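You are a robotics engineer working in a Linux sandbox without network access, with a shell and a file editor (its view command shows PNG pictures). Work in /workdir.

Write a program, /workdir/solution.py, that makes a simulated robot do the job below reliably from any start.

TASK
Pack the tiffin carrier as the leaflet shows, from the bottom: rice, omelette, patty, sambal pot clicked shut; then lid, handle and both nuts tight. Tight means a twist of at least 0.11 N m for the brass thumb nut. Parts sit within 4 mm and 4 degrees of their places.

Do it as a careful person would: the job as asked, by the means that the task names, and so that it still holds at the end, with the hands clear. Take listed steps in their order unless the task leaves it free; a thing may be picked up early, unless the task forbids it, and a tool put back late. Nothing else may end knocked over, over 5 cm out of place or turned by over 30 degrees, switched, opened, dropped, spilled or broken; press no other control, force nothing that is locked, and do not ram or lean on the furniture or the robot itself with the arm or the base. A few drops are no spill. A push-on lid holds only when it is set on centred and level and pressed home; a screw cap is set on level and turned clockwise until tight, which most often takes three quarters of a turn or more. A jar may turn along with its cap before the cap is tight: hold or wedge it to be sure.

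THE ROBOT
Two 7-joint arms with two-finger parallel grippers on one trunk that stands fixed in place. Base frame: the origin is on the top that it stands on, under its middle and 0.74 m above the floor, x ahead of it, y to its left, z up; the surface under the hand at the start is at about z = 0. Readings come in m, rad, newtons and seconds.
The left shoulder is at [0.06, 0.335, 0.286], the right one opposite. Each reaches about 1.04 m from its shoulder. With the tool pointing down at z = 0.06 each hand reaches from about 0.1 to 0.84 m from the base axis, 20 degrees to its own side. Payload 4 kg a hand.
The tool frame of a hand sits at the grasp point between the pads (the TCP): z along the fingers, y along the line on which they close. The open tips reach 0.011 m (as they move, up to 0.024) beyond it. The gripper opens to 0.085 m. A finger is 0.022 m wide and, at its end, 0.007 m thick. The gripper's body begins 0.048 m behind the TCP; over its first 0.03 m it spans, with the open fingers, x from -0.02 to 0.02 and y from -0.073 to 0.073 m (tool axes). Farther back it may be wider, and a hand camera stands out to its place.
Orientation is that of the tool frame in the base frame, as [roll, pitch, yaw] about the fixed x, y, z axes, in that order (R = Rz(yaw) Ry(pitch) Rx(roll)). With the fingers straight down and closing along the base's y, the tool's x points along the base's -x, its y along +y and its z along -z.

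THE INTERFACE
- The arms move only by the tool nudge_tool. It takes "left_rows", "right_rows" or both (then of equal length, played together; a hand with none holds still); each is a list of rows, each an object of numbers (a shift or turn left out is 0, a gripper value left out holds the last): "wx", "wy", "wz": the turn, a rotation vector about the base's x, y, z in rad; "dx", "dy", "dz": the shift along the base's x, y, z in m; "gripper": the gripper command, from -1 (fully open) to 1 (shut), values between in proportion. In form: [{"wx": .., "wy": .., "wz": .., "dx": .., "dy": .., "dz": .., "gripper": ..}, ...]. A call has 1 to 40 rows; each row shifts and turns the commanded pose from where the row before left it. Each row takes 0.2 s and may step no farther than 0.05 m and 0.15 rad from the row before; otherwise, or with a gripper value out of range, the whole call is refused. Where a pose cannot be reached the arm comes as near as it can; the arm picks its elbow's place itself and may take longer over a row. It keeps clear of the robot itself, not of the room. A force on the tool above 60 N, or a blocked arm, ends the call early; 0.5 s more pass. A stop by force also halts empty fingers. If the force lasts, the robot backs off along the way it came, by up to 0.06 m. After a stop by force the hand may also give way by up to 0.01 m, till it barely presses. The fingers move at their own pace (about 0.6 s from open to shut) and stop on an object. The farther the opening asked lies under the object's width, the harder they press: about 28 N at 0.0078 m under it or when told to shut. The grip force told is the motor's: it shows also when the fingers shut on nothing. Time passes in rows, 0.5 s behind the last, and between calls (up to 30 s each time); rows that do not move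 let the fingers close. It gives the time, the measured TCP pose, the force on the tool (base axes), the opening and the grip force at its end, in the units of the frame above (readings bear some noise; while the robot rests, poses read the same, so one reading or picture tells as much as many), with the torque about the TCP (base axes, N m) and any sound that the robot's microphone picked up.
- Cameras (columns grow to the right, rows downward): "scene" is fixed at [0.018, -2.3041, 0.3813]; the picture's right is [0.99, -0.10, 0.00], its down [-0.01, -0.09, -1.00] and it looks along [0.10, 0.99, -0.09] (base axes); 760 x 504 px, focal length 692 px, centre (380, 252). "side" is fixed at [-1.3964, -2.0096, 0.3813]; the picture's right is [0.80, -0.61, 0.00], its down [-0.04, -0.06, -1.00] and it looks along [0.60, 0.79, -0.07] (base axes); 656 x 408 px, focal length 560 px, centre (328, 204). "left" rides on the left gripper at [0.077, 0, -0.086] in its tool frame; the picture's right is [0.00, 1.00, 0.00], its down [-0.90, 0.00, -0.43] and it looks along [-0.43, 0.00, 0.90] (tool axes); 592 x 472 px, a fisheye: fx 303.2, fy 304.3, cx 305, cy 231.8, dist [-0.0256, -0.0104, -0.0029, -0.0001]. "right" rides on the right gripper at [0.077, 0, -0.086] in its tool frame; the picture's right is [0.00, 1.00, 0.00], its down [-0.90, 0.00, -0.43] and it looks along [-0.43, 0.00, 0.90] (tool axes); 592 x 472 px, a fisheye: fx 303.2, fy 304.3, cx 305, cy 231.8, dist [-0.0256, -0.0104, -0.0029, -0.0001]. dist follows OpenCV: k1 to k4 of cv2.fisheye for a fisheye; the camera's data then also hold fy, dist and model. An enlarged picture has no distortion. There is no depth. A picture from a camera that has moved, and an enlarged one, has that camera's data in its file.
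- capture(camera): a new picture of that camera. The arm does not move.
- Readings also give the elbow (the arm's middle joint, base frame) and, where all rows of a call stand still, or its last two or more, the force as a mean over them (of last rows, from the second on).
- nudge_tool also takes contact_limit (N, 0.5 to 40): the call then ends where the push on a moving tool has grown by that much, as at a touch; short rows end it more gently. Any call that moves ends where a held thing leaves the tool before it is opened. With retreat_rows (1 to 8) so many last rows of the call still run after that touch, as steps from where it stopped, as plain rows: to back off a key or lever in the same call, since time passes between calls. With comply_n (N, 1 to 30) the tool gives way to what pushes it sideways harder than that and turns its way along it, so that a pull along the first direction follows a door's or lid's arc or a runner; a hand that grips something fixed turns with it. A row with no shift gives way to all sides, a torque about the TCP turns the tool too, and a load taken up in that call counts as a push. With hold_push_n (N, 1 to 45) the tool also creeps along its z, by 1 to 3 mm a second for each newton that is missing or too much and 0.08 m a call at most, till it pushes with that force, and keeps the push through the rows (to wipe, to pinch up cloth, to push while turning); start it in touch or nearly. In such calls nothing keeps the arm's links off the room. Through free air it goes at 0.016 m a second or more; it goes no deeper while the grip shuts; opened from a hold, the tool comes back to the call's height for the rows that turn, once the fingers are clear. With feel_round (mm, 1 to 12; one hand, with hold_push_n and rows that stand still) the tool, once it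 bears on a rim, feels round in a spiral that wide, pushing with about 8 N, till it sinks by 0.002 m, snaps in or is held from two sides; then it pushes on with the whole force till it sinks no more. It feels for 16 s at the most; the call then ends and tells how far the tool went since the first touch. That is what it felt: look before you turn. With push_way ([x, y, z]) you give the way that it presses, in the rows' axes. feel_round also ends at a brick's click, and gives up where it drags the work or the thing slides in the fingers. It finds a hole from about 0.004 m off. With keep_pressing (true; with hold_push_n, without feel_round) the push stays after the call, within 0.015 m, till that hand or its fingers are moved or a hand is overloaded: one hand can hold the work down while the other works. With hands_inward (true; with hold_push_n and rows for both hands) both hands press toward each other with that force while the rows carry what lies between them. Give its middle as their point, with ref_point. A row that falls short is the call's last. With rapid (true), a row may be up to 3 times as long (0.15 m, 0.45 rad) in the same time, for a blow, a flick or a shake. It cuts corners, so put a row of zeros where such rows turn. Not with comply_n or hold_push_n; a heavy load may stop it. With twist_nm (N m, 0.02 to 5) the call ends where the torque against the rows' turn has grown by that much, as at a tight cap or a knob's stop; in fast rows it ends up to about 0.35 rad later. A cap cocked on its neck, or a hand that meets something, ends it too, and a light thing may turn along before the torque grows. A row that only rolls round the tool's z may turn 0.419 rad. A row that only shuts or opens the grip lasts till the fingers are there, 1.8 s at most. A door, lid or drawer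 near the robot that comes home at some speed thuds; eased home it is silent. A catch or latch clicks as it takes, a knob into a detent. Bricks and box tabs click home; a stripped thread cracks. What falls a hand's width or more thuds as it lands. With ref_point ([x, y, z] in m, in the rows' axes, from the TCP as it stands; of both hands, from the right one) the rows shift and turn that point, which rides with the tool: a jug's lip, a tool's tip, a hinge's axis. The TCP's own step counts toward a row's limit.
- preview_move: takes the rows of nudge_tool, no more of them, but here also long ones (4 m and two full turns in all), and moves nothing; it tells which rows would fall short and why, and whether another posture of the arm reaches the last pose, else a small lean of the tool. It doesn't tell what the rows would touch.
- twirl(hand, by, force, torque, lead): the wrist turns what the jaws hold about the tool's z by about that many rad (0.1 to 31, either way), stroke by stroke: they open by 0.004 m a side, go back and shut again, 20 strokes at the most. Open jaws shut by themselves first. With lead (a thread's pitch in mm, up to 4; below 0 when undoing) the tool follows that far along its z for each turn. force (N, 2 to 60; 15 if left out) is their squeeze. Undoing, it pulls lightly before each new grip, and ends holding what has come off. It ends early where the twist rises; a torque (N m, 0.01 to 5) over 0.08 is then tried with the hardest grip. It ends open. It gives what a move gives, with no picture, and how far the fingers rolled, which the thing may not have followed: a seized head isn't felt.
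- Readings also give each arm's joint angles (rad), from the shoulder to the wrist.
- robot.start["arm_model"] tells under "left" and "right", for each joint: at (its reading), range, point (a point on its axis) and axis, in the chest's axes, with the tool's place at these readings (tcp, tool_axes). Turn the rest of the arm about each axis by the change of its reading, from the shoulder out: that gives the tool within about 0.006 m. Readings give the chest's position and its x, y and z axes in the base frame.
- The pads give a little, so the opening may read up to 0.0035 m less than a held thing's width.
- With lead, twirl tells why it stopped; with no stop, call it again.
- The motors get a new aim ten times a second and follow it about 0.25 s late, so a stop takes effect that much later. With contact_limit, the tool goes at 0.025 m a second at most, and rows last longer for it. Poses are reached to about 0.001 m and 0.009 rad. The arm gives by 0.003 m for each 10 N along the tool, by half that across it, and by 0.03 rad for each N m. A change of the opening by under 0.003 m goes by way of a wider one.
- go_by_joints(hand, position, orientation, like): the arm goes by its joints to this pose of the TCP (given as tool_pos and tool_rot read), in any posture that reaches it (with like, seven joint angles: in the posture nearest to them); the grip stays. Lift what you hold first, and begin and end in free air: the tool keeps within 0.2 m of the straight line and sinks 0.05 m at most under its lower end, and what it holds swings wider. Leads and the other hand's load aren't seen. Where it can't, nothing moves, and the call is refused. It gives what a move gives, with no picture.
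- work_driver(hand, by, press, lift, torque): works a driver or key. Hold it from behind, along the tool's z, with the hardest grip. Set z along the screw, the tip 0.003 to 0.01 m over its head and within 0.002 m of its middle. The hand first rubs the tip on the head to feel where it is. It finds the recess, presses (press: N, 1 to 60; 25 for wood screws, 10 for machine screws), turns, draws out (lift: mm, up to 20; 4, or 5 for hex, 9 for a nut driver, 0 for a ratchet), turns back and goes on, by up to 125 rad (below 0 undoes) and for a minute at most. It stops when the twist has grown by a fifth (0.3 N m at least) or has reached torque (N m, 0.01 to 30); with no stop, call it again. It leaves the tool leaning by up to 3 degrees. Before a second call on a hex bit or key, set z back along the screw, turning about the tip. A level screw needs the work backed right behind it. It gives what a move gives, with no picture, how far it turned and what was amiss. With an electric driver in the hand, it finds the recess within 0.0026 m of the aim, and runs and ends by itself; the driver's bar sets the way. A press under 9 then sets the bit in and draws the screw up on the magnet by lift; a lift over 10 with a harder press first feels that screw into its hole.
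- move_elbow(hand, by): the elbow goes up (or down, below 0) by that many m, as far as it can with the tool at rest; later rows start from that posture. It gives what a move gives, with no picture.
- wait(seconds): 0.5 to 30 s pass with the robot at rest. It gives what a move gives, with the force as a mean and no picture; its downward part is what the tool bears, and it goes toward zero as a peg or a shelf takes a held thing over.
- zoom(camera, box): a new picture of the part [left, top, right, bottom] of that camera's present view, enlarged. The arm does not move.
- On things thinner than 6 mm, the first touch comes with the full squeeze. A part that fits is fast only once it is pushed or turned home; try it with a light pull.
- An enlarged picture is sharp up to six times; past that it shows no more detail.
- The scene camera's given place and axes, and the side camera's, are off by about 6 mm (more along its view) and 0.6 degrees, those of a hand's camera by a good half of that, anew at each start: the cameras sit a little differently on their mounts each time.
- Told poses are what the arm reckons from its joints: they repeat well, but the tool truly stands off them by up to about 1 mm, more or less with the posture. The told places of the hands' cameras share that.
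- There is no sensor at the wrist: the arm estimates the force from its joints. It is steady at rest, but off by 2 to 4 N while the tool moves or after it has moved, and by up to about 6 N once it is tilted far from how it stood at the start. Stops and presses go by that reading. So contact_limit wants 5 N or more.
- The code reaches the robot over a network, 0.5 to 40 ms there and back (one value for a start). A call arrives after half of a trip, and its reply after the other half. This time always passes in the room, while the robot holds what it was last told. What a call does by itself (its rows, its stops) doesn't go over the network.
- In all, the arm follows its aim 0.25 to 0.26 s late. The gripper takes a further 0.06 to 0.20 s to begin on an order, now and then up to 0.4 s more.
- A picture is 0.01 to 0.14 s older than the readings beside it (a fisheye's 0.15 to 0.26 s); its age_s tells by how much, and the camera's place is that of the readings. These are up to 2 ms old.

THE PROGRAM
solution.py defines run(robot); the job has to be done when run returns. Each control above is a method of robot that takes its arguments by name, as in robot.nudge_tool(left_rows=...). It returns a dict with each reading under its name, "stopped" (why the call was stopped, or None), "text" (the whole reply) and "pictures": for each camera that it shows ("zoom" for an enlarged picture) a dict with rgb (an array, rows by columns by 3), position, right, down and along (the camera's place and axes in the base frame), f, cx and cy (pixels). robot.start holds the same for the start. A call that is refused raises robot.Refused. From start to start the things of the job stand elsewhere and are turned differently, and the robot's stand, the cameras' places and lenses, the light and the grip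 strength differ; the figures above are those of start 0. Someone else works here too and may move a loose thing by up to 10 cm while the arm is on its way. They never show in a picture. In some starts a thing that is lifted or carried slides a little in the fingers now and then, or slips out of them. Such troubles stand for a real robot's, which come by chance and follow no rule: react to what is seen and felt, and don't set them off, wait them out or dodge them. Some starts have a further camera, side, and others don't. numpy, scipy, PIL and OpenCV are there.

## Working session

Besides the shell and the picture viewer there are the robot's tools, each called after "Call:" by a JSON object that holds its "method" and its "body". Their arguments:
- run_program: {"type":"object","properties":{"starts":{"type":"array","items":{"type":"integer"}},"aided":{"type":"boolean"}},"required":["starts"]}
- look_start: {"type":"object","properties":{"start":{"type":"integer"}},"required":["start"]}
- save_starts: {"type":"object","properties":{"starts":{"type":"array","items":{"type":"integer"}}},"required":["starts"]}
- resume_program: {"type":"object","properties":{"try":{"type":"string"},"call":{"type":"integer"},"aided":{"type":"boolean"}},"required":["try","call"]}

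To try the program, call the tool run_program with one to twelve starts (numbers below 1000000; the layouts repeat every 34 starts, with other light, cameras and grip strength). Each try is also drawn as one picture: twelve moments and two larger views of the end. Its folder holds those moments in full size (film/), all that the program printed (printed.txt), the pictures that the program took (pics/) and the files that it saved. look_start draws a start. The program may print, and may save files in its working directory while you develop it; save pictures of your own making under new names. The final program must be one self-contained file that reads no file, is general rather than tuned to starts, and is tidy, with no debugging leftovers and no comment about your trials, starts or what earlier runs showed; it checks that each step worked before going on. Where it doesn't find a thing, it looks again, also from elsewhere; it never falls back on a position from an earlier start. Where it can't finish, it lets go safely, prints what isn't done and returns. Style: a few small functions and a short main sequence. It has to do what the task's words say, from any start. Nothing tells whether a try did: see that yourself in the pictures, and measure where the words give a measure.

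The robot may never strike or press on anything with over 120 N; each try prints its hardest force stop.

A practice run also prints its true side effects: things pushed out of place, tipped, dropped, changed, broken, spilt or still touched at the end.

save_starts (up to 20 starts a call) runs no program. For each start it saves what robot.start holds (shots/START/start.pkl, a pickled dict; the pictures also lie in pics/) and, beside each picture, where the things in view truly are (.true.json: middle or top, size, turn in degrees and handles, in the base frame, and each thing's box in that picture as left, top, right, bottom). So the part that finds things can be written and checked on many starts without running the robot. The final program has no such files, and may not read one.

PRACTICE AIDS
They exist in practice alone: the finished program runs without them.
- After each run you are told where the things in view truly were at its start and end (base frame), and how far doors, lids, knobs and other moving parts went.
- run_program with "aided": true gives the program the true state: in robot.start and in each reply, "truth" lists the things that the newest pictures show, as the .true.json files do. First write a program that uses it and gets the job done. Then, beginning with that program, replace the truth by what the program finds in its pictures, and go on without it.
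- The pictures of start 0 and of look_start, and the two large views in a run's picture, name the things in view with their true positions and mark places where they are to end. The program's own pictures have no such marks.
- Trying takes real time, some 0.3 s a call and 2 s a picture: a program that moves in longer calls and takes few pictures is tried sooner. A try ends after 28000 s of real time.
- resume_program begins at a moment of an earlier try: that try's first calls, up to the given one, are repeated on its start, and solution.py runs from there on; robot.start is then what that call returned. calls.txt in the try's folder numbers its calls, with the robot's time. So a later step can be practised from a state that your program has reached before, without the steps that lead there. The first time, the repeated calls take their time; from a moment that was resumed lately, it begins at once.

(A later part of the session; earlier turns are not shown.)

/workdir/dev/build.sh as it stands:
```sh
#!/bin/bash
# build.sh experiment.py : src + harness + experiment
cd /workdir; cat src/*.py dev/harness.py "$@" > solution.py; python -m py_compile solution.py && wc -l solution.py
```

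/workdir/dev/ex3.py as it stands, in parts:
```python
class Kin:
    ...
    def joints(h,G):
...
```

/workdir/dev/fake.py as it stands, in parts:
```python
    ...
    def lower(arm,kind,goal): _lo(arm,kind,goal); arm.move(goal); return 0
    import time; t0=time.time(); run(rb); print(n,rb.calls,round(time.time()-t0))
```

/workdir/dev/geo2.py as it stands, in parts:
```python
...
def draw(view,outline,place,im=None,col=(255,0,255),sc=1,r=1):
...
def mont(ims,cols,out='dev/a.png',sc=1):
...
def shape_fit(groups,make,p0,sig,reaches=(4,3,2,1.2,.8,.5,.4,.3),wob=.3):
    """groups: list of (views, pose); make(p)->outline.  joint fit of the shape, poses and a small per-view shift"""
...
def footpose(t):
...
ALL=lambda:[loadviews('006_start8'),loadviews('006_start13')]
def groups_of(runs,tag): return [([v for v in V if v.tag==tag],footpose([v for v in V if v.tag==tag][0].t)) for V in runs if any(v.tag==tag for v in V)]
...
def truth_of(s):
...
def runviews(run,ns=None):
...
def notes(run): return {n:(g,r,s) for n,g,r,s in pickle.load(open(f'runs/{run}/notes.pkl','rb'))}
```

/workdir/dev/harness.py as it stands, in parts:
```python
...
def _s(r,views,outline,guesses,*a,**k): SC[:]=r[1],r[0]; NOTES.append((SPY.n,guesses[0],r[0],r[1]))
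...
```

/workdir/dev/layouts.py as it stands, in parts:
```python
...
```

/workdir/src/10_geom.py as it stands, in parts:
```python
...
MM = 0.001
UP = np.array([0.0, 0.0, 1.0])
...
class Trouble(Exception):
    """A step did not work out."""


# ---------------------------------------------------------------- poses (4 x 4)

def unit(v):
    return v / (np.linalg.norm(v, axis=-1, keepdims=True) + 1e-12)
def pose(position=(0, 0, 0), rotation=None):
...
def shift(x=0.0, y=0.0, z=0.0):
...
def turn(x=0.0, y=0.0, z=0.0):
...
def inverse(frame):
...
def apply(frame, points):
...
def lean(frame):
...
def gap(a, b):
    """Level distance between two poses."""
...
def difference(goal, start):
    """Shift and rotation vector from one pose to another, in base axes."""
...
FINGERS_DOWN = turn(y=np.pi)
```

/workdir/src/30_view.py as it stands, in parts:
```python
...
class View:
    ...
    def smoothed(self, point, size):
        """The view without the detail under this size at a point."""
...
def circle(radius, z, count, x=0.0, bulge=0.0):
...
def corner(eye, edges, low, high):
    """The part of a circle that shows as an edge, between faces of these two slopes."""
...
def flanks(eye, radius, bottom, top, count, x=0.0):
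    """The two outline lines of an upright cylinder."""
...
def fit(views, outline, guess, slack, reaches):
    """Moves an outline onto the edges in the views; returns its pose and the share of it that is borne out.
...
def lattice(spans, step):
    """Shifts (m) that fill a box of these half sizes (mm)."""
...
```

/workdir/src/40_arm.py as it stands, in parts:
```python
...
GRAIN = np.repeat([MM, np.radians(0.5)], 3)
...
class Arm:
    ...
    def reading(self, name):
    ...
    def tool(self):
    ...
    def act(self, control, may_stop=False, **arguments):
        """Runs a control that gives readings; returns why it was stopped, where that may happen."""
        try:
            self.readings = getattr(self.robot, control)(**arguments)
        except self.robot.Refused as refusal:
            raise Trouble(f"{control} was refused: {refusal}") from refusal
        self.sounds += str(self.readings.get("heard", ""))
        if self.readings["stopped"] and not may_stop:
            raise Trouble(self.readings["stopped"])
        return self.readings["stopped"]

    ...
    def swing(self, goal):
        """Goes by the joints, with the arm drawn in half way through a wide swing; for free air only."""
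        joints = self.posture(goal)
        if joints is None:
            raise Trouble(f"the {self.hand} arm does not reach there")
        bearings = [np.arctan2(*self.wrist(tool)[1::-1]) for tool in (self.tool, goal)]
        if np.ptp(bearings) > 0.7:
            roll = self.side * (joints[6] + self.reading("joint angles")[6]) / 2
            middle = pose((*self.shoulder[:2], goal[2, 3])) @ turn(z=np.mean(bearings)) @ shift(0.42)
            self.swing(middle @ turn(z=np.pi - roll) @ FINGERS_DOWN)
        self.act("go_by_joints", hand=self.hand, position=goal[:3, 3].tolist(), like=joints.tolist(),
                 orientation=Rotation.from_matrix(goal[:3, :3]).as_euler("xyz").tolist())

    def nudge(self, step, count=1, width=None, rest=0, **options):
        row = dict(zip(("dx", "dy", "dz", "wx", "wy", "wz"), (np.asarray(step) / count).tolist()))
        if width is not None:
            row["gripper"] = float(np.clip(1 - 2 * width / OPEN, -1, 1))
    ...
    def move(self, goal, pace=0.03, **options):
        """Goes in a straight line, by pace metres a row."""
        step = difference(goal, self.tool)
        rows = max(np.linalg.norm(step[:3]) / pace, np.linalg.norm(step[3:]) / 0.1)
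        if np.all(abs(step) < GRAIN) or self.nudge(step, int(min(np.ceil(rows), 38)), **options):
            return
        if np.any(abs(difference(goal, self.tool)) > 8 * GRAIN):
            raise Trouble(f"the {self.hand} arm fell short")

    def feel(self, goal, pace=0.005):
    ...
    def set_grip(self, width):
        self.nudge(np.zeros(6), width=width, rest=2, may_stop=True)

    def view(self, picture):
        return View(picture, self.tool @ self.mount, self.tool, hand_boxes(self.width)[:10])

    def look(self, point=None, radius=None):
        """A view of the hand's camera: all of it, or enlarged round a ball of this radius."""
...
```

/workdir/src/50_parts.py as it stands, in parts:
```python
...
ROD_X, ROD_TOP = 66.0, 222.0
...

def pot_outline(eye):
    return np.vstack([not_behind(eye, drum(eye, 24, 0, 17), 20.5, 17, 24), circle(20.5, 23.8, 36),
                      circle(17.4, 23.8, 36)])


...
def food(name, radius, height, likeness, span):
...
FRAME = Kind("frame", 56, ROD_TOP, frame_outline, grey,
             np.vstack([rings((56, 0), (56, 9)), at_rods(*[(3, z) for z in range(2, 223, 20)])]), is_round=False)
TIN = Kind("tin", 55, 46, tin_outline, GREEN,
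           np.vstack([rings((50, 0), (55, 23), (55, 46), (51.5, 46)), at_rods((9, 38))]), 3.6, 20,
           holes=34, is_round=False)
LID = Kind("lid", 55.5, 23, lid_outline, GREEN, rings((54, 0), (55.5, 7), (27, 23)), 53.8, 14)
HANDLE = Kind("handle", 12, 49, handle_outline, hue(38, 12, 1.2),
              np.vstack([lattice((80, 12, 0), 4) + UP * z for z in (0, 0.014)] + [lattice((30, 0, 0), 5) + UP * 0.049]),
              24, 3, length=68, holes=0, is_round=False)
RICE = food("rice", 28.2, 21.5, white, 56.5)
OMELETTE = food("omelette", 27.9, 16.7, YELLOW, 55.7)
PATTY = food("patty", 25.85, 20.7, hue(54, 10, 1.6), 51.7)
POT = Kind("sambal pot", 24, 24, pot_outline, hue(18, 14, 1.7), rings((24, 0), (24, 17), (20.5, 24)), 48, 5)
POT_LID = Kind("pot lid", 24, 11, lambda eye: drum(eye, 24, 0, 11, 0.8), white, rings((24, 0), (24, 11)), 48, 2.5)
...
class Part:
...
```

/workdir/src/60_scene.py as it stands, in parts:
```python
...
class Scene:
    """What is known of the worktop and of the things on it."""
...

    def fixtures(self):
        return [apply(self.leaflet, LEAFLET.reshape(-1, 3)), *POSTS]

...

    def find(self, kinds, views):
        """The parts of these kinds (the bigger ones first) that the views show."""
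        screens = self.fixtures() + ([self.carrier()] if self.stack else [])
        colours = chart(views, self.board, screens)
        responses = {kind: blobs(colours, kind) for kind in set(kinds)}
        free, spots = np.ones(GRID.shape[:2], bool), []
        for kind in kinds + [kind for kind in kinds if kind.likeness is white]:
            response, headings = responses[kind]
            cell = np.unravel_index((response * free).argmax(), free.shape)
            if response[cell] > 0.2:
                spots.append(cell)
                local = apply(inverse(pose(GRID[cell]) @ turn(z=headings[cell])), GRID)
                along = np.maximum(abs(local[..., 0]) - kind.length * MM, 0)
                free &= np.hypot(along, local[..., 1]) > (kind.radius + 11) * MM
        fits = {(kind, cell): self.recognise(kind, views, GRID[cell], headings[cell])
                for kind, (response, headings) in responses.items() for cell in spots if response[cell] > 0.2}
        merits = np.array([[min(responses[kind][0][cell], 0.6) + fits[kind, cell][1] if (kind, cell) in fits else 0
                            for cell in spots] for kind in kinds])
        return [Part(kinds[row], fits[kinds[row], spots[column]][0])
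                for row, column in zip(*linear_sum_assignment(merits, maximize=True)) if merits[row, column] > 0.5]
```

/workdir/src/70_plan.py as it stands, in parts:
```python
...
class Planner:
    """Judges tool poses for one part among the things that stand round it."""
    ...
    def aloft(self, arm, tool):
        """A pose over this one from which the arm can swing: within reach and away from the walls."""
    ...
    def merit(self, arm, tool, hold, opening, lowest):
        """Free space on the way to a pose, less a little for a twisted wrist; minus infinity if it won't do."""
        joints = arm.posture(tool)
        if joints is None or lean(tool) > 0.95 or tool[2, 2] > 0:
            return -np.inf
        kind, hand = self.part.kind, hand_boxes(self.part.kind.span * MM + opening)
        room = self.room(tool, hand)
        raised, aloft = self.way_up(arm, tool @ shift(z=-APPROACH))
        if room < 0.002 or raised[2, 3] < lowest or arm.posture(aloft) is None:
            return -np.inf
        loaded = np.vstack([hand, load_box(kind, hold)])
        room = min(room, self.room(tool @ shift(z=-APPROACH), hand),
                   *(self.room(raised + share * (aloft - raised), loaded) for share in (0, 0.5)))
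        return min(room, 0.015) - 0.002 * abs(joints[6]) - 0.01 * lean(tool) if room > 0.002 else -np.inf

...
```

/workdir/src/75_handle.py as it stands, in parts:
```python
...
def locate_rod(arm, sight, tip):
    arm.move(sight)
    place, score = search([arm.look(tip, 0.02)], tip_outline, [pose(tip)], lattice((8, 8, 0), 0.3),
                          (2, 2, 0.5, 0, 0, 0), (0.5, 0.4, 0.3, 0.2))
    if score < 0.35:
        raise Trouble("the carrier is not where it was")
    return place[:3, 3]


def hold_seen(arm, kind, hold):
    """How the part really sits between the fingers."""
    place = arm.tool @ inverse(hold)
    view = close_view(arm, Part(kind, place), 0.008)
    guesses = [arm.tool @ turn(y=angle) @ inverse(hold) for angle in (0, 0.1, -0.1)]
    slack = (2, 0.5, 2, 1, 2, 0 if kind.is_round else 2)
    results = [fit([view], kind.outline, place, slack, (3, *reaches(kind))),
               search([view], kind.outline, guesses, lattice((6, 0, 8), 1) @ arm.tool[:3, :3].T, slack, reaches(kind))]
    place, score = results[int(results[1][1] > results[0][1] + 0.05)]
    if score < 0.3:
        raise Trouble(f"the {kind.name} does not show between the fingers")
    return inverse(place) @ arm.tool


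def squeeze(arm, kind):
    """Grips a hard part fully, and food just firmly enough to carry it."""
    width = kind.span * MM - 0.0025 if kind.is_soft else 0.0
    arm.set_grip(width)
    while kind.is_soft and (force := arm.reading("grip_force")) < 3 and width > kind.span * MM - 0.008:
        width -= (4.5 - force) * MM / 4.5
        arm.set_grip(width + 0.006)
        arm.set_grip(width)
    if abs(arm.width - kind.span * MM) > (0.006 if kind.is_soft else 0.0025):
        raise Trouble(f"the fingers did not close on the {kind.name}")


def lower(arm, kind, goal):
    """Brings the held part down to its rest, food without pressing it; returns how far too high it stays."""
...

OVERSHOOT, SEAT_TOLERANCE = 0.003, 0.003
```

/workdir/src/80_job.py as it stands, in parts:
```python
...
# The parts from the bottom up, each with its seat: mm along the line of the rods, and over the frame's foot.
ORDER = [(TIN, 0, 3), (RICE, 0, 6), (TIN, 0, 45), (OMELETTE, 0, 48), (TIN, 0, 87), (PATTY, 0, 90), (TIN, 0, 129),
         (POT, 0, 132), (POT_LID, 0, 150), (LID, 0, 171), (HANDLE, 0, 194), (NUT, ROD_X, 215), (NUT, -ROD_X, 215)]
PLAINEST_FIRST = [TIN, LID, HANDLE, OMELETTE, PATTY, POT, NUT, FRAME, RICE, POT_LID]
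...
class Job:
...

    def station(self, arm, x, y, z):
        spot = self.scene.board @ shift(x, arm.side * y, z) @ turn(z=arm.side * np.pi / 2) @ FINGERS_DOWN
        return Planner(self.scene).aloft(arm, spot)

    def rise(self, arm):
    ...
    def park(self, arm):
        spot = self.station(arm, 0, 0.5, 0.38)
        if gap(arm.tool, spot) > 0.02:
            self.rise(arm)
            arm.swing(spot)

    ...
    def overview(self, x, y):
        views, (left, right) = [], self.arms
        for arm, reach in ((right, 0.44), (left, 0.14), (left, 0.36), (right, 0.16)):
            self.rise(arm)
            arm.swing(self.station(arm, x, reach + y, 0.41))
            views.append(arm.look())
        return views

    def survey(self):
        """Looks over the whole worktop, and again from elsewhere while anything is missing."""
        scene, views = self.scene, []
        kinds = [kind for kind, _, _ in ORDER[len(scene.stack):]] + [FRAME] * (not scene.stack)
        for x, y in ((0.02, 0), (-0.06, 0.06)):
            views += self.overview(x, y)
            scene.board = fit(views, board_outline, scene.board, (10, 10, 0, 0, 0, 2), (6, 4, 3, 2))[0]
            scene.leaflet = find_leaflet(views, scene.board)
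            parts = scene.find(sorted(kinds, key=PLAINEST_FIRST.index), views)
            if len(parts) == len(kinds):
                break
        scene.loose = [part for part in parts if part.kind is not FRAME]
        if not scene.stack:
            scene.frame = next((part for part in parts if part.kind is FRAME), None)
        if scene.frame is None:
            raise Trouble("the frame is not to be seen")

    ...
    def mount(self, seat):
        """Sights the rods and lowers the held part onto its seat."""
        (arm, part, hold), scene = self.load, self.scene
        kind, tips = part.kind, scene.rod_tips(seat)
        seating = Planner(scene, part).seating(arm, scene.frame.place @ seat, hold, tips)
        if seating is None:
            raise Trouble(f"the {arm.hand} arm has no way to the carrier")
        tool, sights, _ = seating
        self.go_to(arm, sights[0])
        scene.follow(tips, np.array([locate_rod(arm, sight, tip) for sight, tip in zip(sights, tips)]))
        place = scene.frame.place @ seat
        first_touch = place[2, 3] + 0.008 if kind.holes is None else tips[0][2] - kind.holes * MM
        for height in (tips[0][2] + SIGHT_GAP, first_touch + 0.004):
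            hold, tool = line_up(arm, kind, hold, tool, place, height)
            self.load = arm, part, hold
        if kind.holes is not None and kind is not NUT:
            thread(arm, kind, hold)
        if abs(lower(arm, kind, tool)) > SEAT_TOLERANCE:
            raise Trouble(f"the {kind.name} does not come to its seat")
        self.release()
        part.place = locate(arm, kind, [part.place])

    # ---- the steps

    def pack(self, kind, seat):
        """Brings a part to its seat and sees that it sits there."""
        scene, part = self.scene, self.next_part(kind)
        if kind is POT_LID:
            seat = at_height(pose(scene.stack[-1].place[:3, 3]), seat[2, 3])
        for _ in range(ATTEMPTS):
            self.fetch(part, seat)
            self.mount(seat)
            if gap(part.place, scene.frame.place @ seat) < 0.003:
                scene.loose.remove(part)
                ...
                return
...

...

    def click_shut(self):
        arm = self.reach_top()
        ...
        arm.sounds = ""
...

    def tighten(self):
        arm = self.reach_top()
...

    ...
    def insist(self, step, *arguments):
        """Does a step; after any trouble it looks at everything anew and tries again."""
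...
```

View /workdir/dev/a.png

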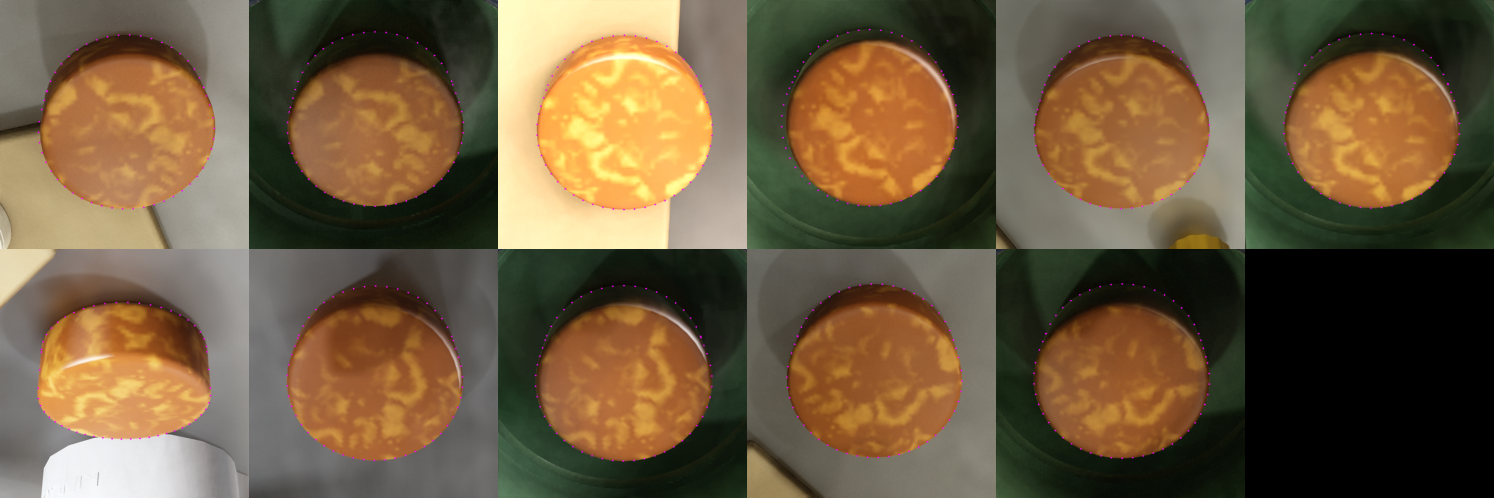

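View /workdir/runs/009_start0/film.png

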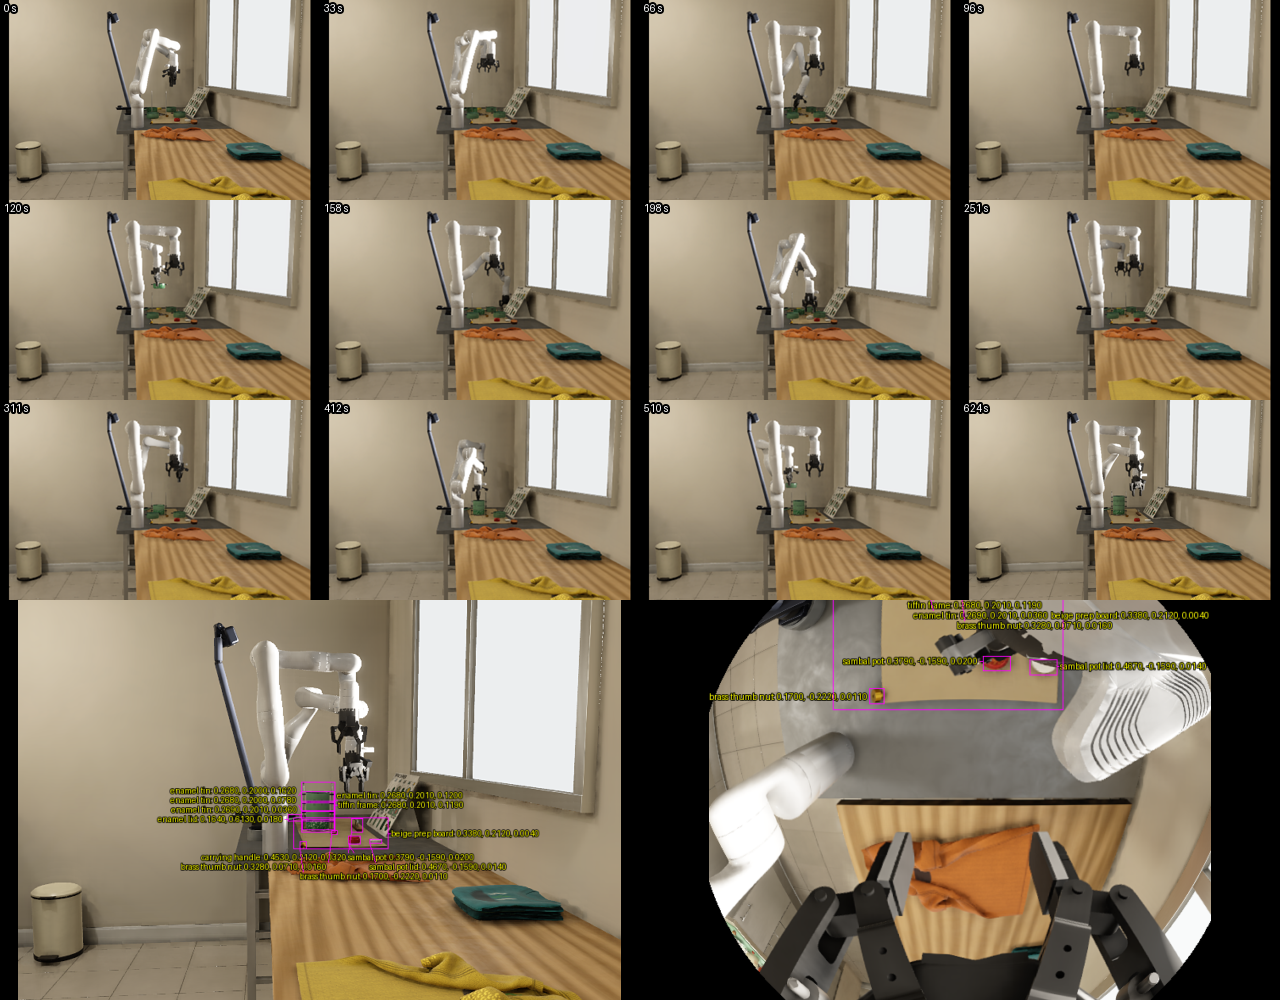

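```bash
cd /workdir; cat > dev/t_rice.py <<'E'
exec(open('dev/geo2.py').read())
import re
def mound(eye,profile):
    slopes=np.r_[-90,np.degrees(np.arctan2(-np.diff(profile[:,0]),np.diff(profile[:,1]))),90]
    return np.vstack([corner(eye,circle(r,z,60,bulge=.01),lo,hi) for (r,z),lo,hi in zip(profile,slopes,slopes[1:])])
G=groups_of(ALL(),'rice mound'); G=[([v.smoothed(P[:3,3],.002) for v in vs],P) for vs,P in G]
for s in (0,2,8,9,13,17):
    run=f'009_start{s}'; ns=[int(m[1]) for m in re.finditer(r'\[(\d+) \d+s\]   locate rice',open(f'runs/{run}/out.txt').read())]; V=runviews(run,ns); N=notes(run)
    for n in ns:
        t=[t for t in V[n].t if t['name']=='rice mound'][0]
        if t['tilt']<1: P=footpose(t)
        else:
            R=N[n][1][:3,:3]; P=pose(t['centre'],R)@shift(z=-.0155)
        G.append(([V[n].smoothed(P[:3,3],.002)],P))
Z=[.5,3,11,20,25,28,30.5]; p0=dict(zip('abcdefg',[25.5,27.6,28.2,27.,24.5,20,8]))
make=lambda p:lambda eye:mound(eye,np.c_[[p[k] for k in 'abcdefg'],Z])
p,poses,pl=shape_fit(G,make,p0,{'f':3,'g':4},reaches=(2,1.5,1.2,1,.8,.6,.6))
mont([draw(v,make(p),pl(i,v),r=2) for i,(vs,_) in enumerate(G) for v in vs],6,sc=.42)
E
python dev/t_rice.py
```

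```text
{'a': 26.95, 'b': 28.76, 'c': 28.66, 'd': 27.03, 'e': 25.08, 'f': 21.45, 'g': 8.03} inl 0.67 wob [0.03 0.03 0.02]
  pose err [ 0.48  0.15 -0.  ] 0.0
  pose err [-0.13  0.4  -0.  ] -0.0
  pose err [ 0.67  1.06 -0.  ] 0.0
  pose err [0.46 0.11 0.  ] 0.0
  pose err [0.35 0.32 0.  ] -0.0
  pose err [0.52 0.42 0.  ] 0.0
  pose err [ 0.67  0.57 -0.  ] -0.0
  pose err [ 0.16  0.3  -0.  ] 0.0
  pose err [ 0.12 -0.35 -0.  ] 0.0
  pose err [ 0.04  0.04 -0.  ] -0.0
  pose err [ 0.06 -0.1  -0.  ] -0.46
  pose err [-0.92 -0.85  0.  ] -0.0
  pose err [-0.14 -0.4   0.  ] -0.0
  pose err [ 0.21  0.2  -0.  ] 0.0
  pose err [0.47 0.5  0.  ] 0.0
  pose err [ 0.3 -0.3 -0. ] 0.0
  pose err [ 0.62 -0.92  0.  ] -0.0
  pose err [-0.22 -0.72  0.  ] 0.0
```

View /workdir/dev/a.png

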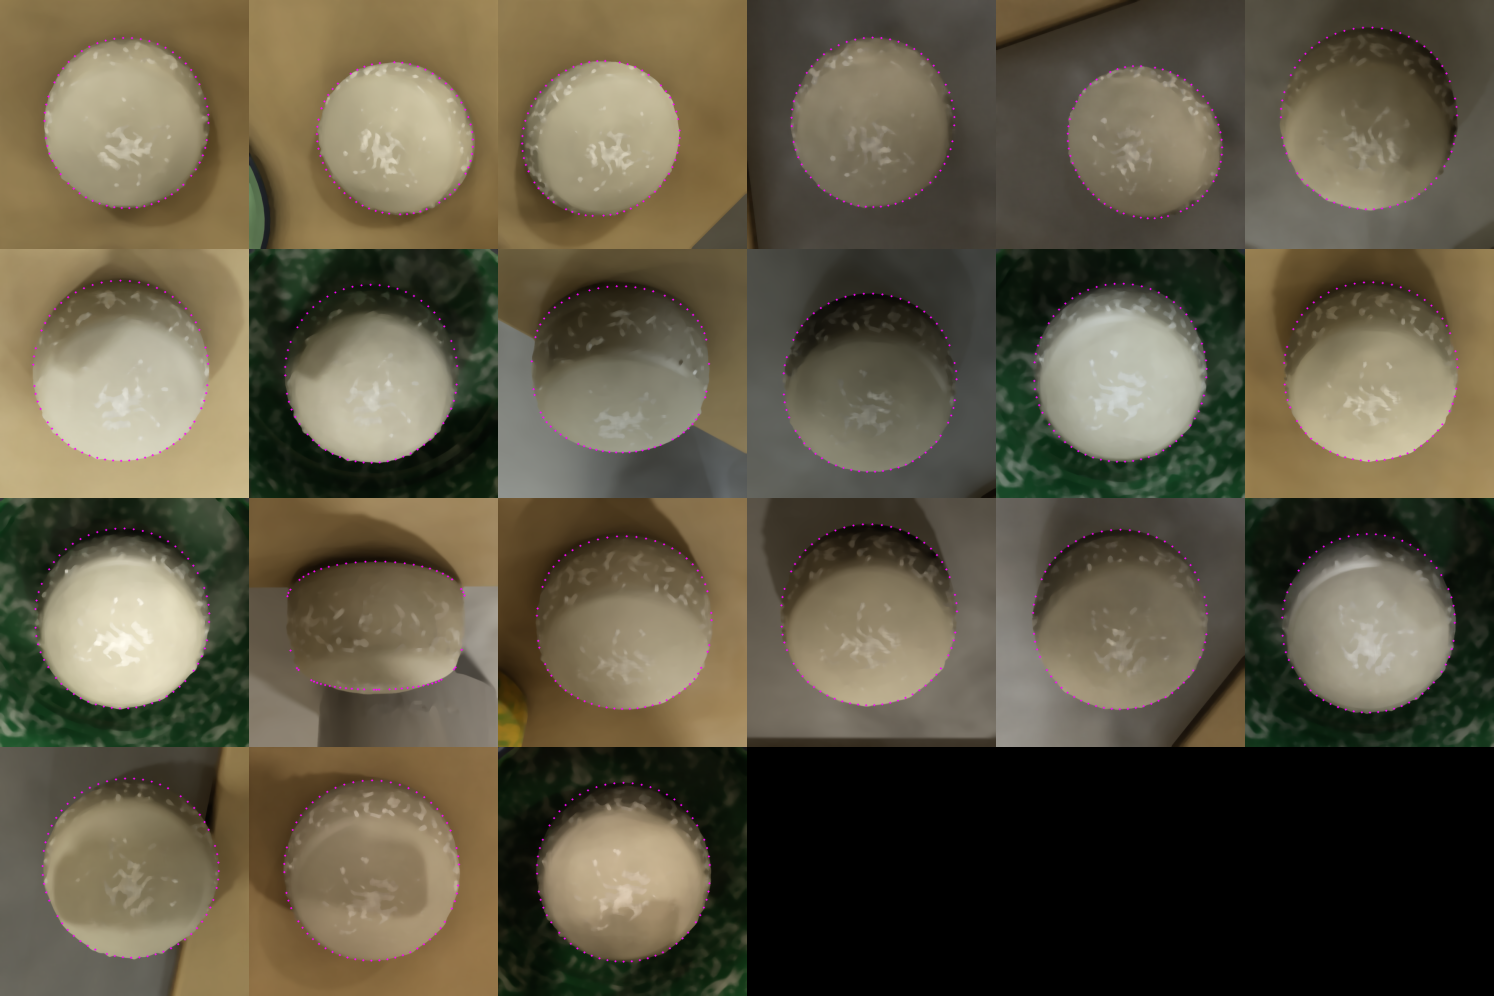

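```bash
cd /workdir; cat > dev/ed.py <<'E'
def sub(p,a,b,n=1):
    p='/workdir/src/'+p; s=open(p).read(); assert s.count(a)>=1,(p,a); assert n!=1 or s.count(a)==1,(p,'many',a); open(p,'w').write(s.replace(a,b))
E
python - <<'E'
import sys; sys.path.insert(0,'/workdir/dev')
from ed import sub
sub('50_parts.py','''def pot_outline(eye):''','''def rice_outline(eye):
    profile = np.array([(27, 0.5), (28.7, 3), (28.6, 11), (27, 20), (25.1, 25), (21.5, 28), (8, 30.5)])
    slopes = np.r_[-90, np.degrees(np.arctan2(-np.diff(profile[:, 0]), np.diff(profile[:, 1]))), 90]
    return np.vstack([corner(eye, circle(radius, z, 60, bulge=0.01), below, above)
                      for (radius, z), below, above in zip(profile, slopes, slopes[1:])])


def pot_outline(eye):''')
sub('50_parts.py','''RICE = food("rice", 28.2, 21.5, white, 56.5)''','''RICE = replace(food("rice", 28.2, 31, white, 56.5), outline=rice_outline)''')
sub('50_parts.py','(20.5, 24)), 48, 5)','(20.5, 24)), 48, 6)')
sub('10_geom.py','''    """A step did not work out."""
''','''    """A step did not work out."""


class Refusal(Trouble):
    """The robot turned a call down and did not move."""
''')
sub('40_arm.py','raise Trouble(f"{control} was refused','raise Refusal(f"{control} was refused')
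sub('40_arm.py','''        self.act("go_by_joints", hand=self.hand, position=goal[:3, 3].tolist(), like=joints.tolist(),
                 orientation=Rotation.from_matrix(goal[:3, :3]).as_euler("xyz").tolist())
''','''        try:
            self.act("go_by_joints", hand=self.hand, position=goal[:3, 3].tolist(), like=joints.tolist(),
                     orientation=Rotation.from_matrix(goal[:3, :3]).as_euler("xyz").tolist())
        except Refusal:
            self.move(goal)
''')
sub('40_arm.py','''        step = difference(goal, self.tool)
        rows = max(np.linalg.norm(step[:3]) / pace, np.linalg.norm(step[3:]) / 0.1)
        if np.all(abs(step) < GRAIN) or self.nudge(step, int(min(np.ceil(rows), 38)), **options):
            return
        if np.any(abs(difference(goal, self.tool)) > 8 * GRAIN):
            raise Trouble(f"the {self.hand} arm fell short")
''','''        for _ in range(2):
            step = difference(goal, self.tool)
            rows = max(np.linalg.norm(step[:3]) / pace, np.linalg.norm(step[3:]) / 0.1)
            if np.all(abs(step) < GRAIN) or self.nudge(step, int(min(np.ceil(rows), 38)), **options):
                return
            if np.all(abs(difference(goal, self.tool)) < 6 * GRAIN):
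                return
        raise Trouble(f"the {self.hand} arm fell short")
''')
sub('40_arm.py','''        self.nudge(np.zeros(6), width=width, rest=2, may_stop=True)
''','''        self.nudge(np.zeros(6), width=width, rest=2, may_stop=True)
        for _ in range(2):
            if abs(self.width - width) > 0.0015 and self.reading("grip_force") < 1:
                self.nudge(np.zeros(6), width=width, rest=2, may_stop=True)
''')
sub('60_scene.py','''    def fixtures(self):''','''    def berth(self, side):
        """Where the hand of this side waits while the other one works."""
        spot = apply(self.board, (0, side * 0.485, 0.38))
        return spot if side > 0 else np.minimum(spot, (1, -0.62, 1))

    def fixtures(self):''')
sub('60_scene.py','''    def find(self, kinds, views):''','''    def find_carrier(self, views):
        """Finds the packed frame again, by its rods and the uppermost wide part."""
        top = [part for part in self.stack if part.kind in (TIN, LID, HANDLE)][-1]
        level = top.place[2, 3] / MM

        def outline(eye):
            rods = [flanks(eye, 2.7, min(level + top.kind.height, ROD_TOP - 20), ROD_TOP, 16, x) for x in (ROD_X, -ROD_X)]
            return np.vstack([top.kind.outline(eye - UP * level) + (0, 0, level, 0, 0, 0, 0), *rods])

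        views = sorted(views, key=lambda view: gap(view.camera, self.frame.place))[:2]
        for span, yaws in ((10, range(-2, 3)), (110, range(-8, 9))):
            place, score = search(views, outline, [self.frame.place @ turn(z=0.07 * yaw) for yaw in yaws],
                                  lattice((span, span, 0), 3), (6, 6, 0, 0, 0, 4), (3, 2.5, 2))
            if score > 0.4:
                return place
        return self.frame.place

    def find(self, kinds, views):''')
sub('70_plan.py','''        if joints is None or lean(tool) > 0.95 or tool[2, 2] > 0:
            return -np.inf
''','''        crowded = gap(tool, pose(self.scene.berth(-arm.side))) < 0.24
        if joints is None or crowded or lean(tool) > 0.95 or tool[2, 2] > 0:
            return -np.inf
''')
sub('75_handle.py','''    guesses = [arm.tool @ turn(y=angle) @ inverse(hold) for angle in (0, 0.1, -0.1)]
    slack = (2, 0.5, 2, 1, 2, 0 if kind.is_round else 2)
''','''    guesses = [arm.tool @ turn(y=angle) @ inverse(hold) for angle in ((0,) if kind.is_soft else (0, 0.1, -0.1))]
    slack = (2, 0.5, 2, 0, 0, 0) if kind.is_soft else (2, 0.5, 2, 1, 2, 0 if kind.is_round else 2)
''')
sub('75_handle.py','''    width = kind.span * MM - 0.0025 if kind.is_soft else 0.0
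    arm.set_grip(width)
    while kind.is_soft and (force := arm.reading("grip_force")) < 3 and width > kind.span * MM - 0.008:
        width -= (4.5 - force) * MM / 4.5
        arm.set_grip(width + 0.006)
        arm.set_grip(width)
''','''    for width in kind.span * MM - np.arange(0.0018, 0.008, 0.0005) if kind.is_soft else ():
        arm.set_grip(width + 0.0052)
        arm.set_grip(width)
        if arm.reading("grip_force") > 2.4:
            break
    if not kind.is_soft:
        arm.set_grip(0.0)
''')
sub('75_handle.py','''OVERSHOOT, SEAT''','''def click_shut(arm):
    arm.nudge(np.zeros(6), 6, hold_push_n=20)
    if "snap" not in arm.sounds:
        arm.nudge(np.zeros(6), 6, hold_push_n=25, feel_round=3, may_stop=True)
    if "snap" not in arm.sounds:
        raise Trouble("the pot lid did not click")


OVERSHOOT, SEAT''')
sub('80_job.py','''ORDER = [(TIN, 0, 3), (RICE, 0, 6), (TIN, 0, 45), (OMELETTE, 0, 48), (TIN, 0, 87), (PATTY, 0, 90), (TIN, 0, 129),
         (POT, 0, 132), (POT_LID, 0, 150), (LID, 0, 171), (HANDLE, 0, 194),''','''ORDER = [(TIN, 0, 4.5), (RICE, 0, 9), (TIN, 0, 46.5), (OMELETTE, 0, 51), (TIN, 0, 88.5), (PATTY, 0, 93), (TIN, 0, 130.5),
         (POT, 0, 135), (POT_LID, 0, 152), (LID, 0, 173), (HANDLE, 0, 196),''')
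sub('80_job.py','''    def station(self, arm, x, y, z):
        spot = self.scene.board @ shift(x, arm.side * y, z) @ turn(z=arm.side * np.pi / 2) @ FINGERS_DOWN
        return Planner(self.scene).aloft(arm, spot)
''','''    def station(self, arm, point):
        """A pose high over the worktop, with the camera on the inner side."""
        return Planner(self.scene).aloft(arm, pose(point) @ turn(z=arm.side * np.pi / 2) @ FINGERS_DOWN)
''')
sub('80_job.py','self.station(arm, 0, 0.5, 0.38)','self.station(arm, self.scene.berth(arm.side))')
sub('80_job.py','self.station(arm, x, reach + y, 0.41)','self.station(arm, apply(self.scene.board, (x, arm.side * (reach + y), 0.41)))')
sub('80_job.py','''            parts = scene.find(sorted''','''            if scene.stack:
                scene.frame.place = scene.find_carrier(views)
            parts = scene.find(sorted''')
sub('80_job.py','''        place = scene.frame.place @ seat
        first''','''        place, arm.sounds = scene.frame.place @ seat, ""
        first''')
sub('80_job.py','''        if abs(lower(arm, kind, tool)) > SEAT_TOLERANCE:
            raise Trouble(f"the {kind.name} does not come to its seat")
''','''        lower(arm, kind, tool)
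        if kind is POT_LID:
            click_shut(arm)
        elif abs(arm.tool[2, 3] - tool[2, 3]) > SEAT_TOLERANCE:
            raise Trouble(f"the {kind.name} does not come to its seat")
''')
s=open('/workdir/src/80_job.py').read(); a=s.index('    def click_shut(self):'); b=s.index('    def tighten(self):'); s=s[:a]+s[b:]
s=s.replace('''        if kind is POT_LID:
            job.insist(job.click_shut)
''','')
open('/workdir/src/80_job.py','w').write(s)
E
python dev/t_find.py; cat > dev/t_carrier.py <<'E'
exec(open('dev/geo2.py').read())
import re,time
for s in (2,13,17,0,8,9):
    run=f'009_start{s}'; txt=open(f'runs/{run}/out.txt').read(); V=runviews(run); T,B=truth_of(s)
    for m in list(re.finditer(r'\[(\d+) \d+s\] survey',txt))[1:]:
        n=int(m[1]); k=txt[:m.start()].count(' seated ')
        if not k: continue
        vs=[v for i,v in V.items() if i<=n][-4:]; t=[t for v in vs for t in v.t if 'frame' in t['name']][0]; F=footpose(t)
        sc=Scene(B); sc.stack=[Part(kk,shift(x*MM,0,z*MM)) for kk,x,z in ORDER[:k]]; o=[]
        for off in (shift(.003,.002)@turn(z=.03),shift(.06,-.05)@turn(z=.2)):
            sc.frame=Part(FRAME,F@off); t0=time.time(); _s=search
            def search(*a,**kw): r=_s(*a,**kw); o.append(round(r[1],2)); return r
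            P=sc.find_carrier(vs); search=_s; d=difference(P,F); o.append((np.round(d[:2]*1e3,1).tolist(),round(np.degrees(d[5]),1),round(time.time()-t0,1)))
        print(s,n,k,*o)
E
python dev/t_carrier.py
```

```text
0 14 7.0 [('nut', [1.5, 1.3, 0.0, -10.8], 50)]
2 14 6.8 [('tin', [1.2, -0.5, -4.1, -0.9], 6)]
9 14 6.8 [('nut', [9.4, -4.1, 0.0, -90.0], 90)]
11 14 7.1 []
15 14 7.1 []
17 14 7.2 []
18 14 8.9 []
21 14 7.1 [('nut', [1.3, 1.5, 0.0, 17.4], 11)]
26 14 8.0 []
30 14 9.4 [('nut', [5.2, -3.7, 0.0, -89.9], 90)]
33 14 9.6 [('nut', [4.5, 0.4, 0.0, -46.0], 46)]
tin merit 0.82 1.21 margin [-0.02  0.01  0.21] err [1.11 0.1  0.28 0.14] [3.05 1.38 4.07 1.7 ]
lid merit 0.83 1.14 margin [-0.19  0.08  0.09] err [1.18 0.52 0.   0.27] [2.43 0.76 0.   1.28]
handle merit 1.1 1.17 margin [1.1  1.14 1.15] err [0.7  0.46 0.35 0.1 ] [2.32 0.52 1.33 0.2 ]
omelette merit 1.27 1.4 margin [1.27 1.3  1.36] err [0.84 0.6  0.   0.04] [1.76 0.94 0.   4.22]
patty merit 1.19 1.32 margin [1.19 1.27 1.29] err [1.05 0.66 0.   0.05] [2.38 0.9  0.   3.05]
sambal pot merit 1.0 1.09 margin [1.   1.08 1.08] err [0.84 0.25 0.   0.11] [1.92 0.38 0.   2.39]
nut merit 0.98 1.27 margin [0.98 0.99 1.04] err [1.21 0.11 0.   0.04] [ 9.45  4.1   0.   89.98]
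frame merit 1.15 1.23 margin [1.15 1.16 1.2 ] err [0.92 0.1  0.32 0.23] [1.53 0.24 1.12 0.53]
rice merit 1.09 1.36 margin [0.12 0.22 0.28] err [0.77 0.59 0.   0.02] [2.33 1.03 0.   2.61]
pot lid merit 1.23 1.36 margin [0.22 0.25 0.29] err [0.78 0.44 0.   0.07] [2.25 0.79 0.   4.23]
2 418 9 0.62 ([0.1, 0.8], np.float64(-0.2), 0.2) 0.24 0.64 ([0.2, 0.9], np.float64(-0.1), 20.2)
2 447 9 0.63 ([0.7, 0.9], np.float64(0.4), 0.3) 0.26 0.64 ([0.6, 0.8], np.float64(0.3), 11.8)
13 226 3 0.61 ([-0.2, 0.3], np.float64(-0.1), 0.3) 0.23 0.65 ([0.0, 0.3], np.float64(-0.5), 9.5)
13 320 5 0.63 ([-0.4, 0.6], np.float64(-0.2), 0.2) 0.24 0.65 ([-0.4, 0.9], np.float64(-0.1), 8.5)
13 409 6 0.61 ([-0.3, 0.4], np.float64(-0.6), 0.2) 0.25 0.62 ([-0.3, 0.7], np.float64(-0.2), 8.9)
13 461 7 0.62 ([-0.4, -0.3], np.float64(-0.5), 0.2) 0.26 0.7 ([-0.8, -0.4], np.float64(-0.6), 9.4)
13 478 7 0.65 ([-0.9, -0.6], np.float64(-0.2), 0.3) 0.27 0.61 ([-0.6, -0.8], np.float64(-0.5), 8.4)
17 385 6 0.6 ([1.4, -1.4], np.float64(-0.7), 0.3) 0.23 0.6 ([1.3, -1.2], np.float64(-0.4), 10.8)
17 437 7 0.63 ([1.3, -1.2], np.float64(0.3), 0.2) 0.25 0.64 ([1.3, -1.1], np.float64(-0.4), 10.8)
17 454 7 0.64 ([1.6, -1.4], np.float64(-0.5), 0.2) 0.22 0.65 ([1.6, -1.4], np.float64(-0.3), 11.5)
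0 355 7 0.57 ([0.7, -0.7], np.float64(0.4), 0.2) 0.23 0.56 ([0.3, -0.1], np.float64(0.7), 8.9)
0 379 7 0.61 ([0.3, -0.8], np.float64(-0.1), 0.3) 0.23 0.6 ([0.3, -0.7], np.float64(0.1), 11.6)
8 326 7 0.55 ([0.6, 0.9], np.float64(3.9), 0.4) 0.23 0.53 ([2.2, 0.3], np.float64(-0.6), 11.1)
8 343 7 0.53 ([1.9, 2.1], np.float64(9.6), 0.2) 0.24 0.54 ([1.8, 1.5], np.float64(3.9), 12.7)
9 97 1 0.49 ([-0.4, 0.9], np.float64(-0.1), 0.3) 0.21 0.51 ([-0.1, 1.0], np.float64(-0.2), 12.0)
```

```bash
cd /workdir; python - <<'E'
import sys; sys.path.insert(0,'/workdir/dev')
from ed import sub
sub('60_scene.py','''        for span, yaws in ((10, range(-2, 3)), (110, range(-8, 9))):
            place, score = search(views, outline, [self.frame.place @ turn(z=0.07 * yaw) for yaw in yaws],
                                  lattice((span, span, 0), 3), (6, 6, 0, 0, 0, 4), (3, 2.5, 2))
            if score > 0.4:
                return place
        return self.frame.place
''','''        if fit(views, outline, self.frame.place, (2, 2, 0, 0, 0, 1), (3, 2.5, 2))[1] > 0.4:
            return self.frame.place
        place, score = search(views, outline, [self.frame.place @ turn(z=0.07 * step) for step in range(-8, 9)],
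                              lattice((110, 110, 0), 3), (6, 6, 0, 0, 0, 4), (3, 2.5, 2), tries=10)
        return place if score > 0.4 else self.frame.place
''')
sub('75_handle.py','''    place, score = search([arm.look(tip, 0.02)], tip_outline, [pose(tip)], lattice((8, 8, 0), 0.3),
                          (2, 2, 0.5, 0, 0, 0), (0.5, 0.4, 0.3, 0.2))
    if score < 0.35:
        raise Trouble("the carrier is not where it was")
    return place[:3, 3]
''','''    for span in (8, 20):
        place, score = search([arm.look(tip, (span + 12) * MM)], tip_outline, [pose(tip)],
                              lattice((span, span, 0), 0.3), (2, 2, 0.5, 0, 0, 0), (0.5, 0.4, 0.3, 0.2))
        if score > 0.4:
            return place[:3, 3]
    raise Trouble("the carrier is not where it was")
''')
E
cat > dev/ex8.py <<'E'
OVERSHOOT,SEAT_TOLERANCE=.006,.006
E
dev/build.sh dev/ex8.py; sed -i 's/^    import time; t0=time.time(); run(rb)/    Scene.find_carrier=lambda s,v:s.frame.place\n&/' dev/fake.py; python dev/fake.py 0 9; for s in 0 2 8 13 17; do grep ' rod ' runs/009_start$s/out.txt | awk '{print $4}'; done | sort | head -5; python dev/t_plan.py 2>&1 | grep -c FAIL
```

```text
1386 solution.py
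0 397 8
9 433 14
0.50
0.56
0.64
0.65
0.65
0
```

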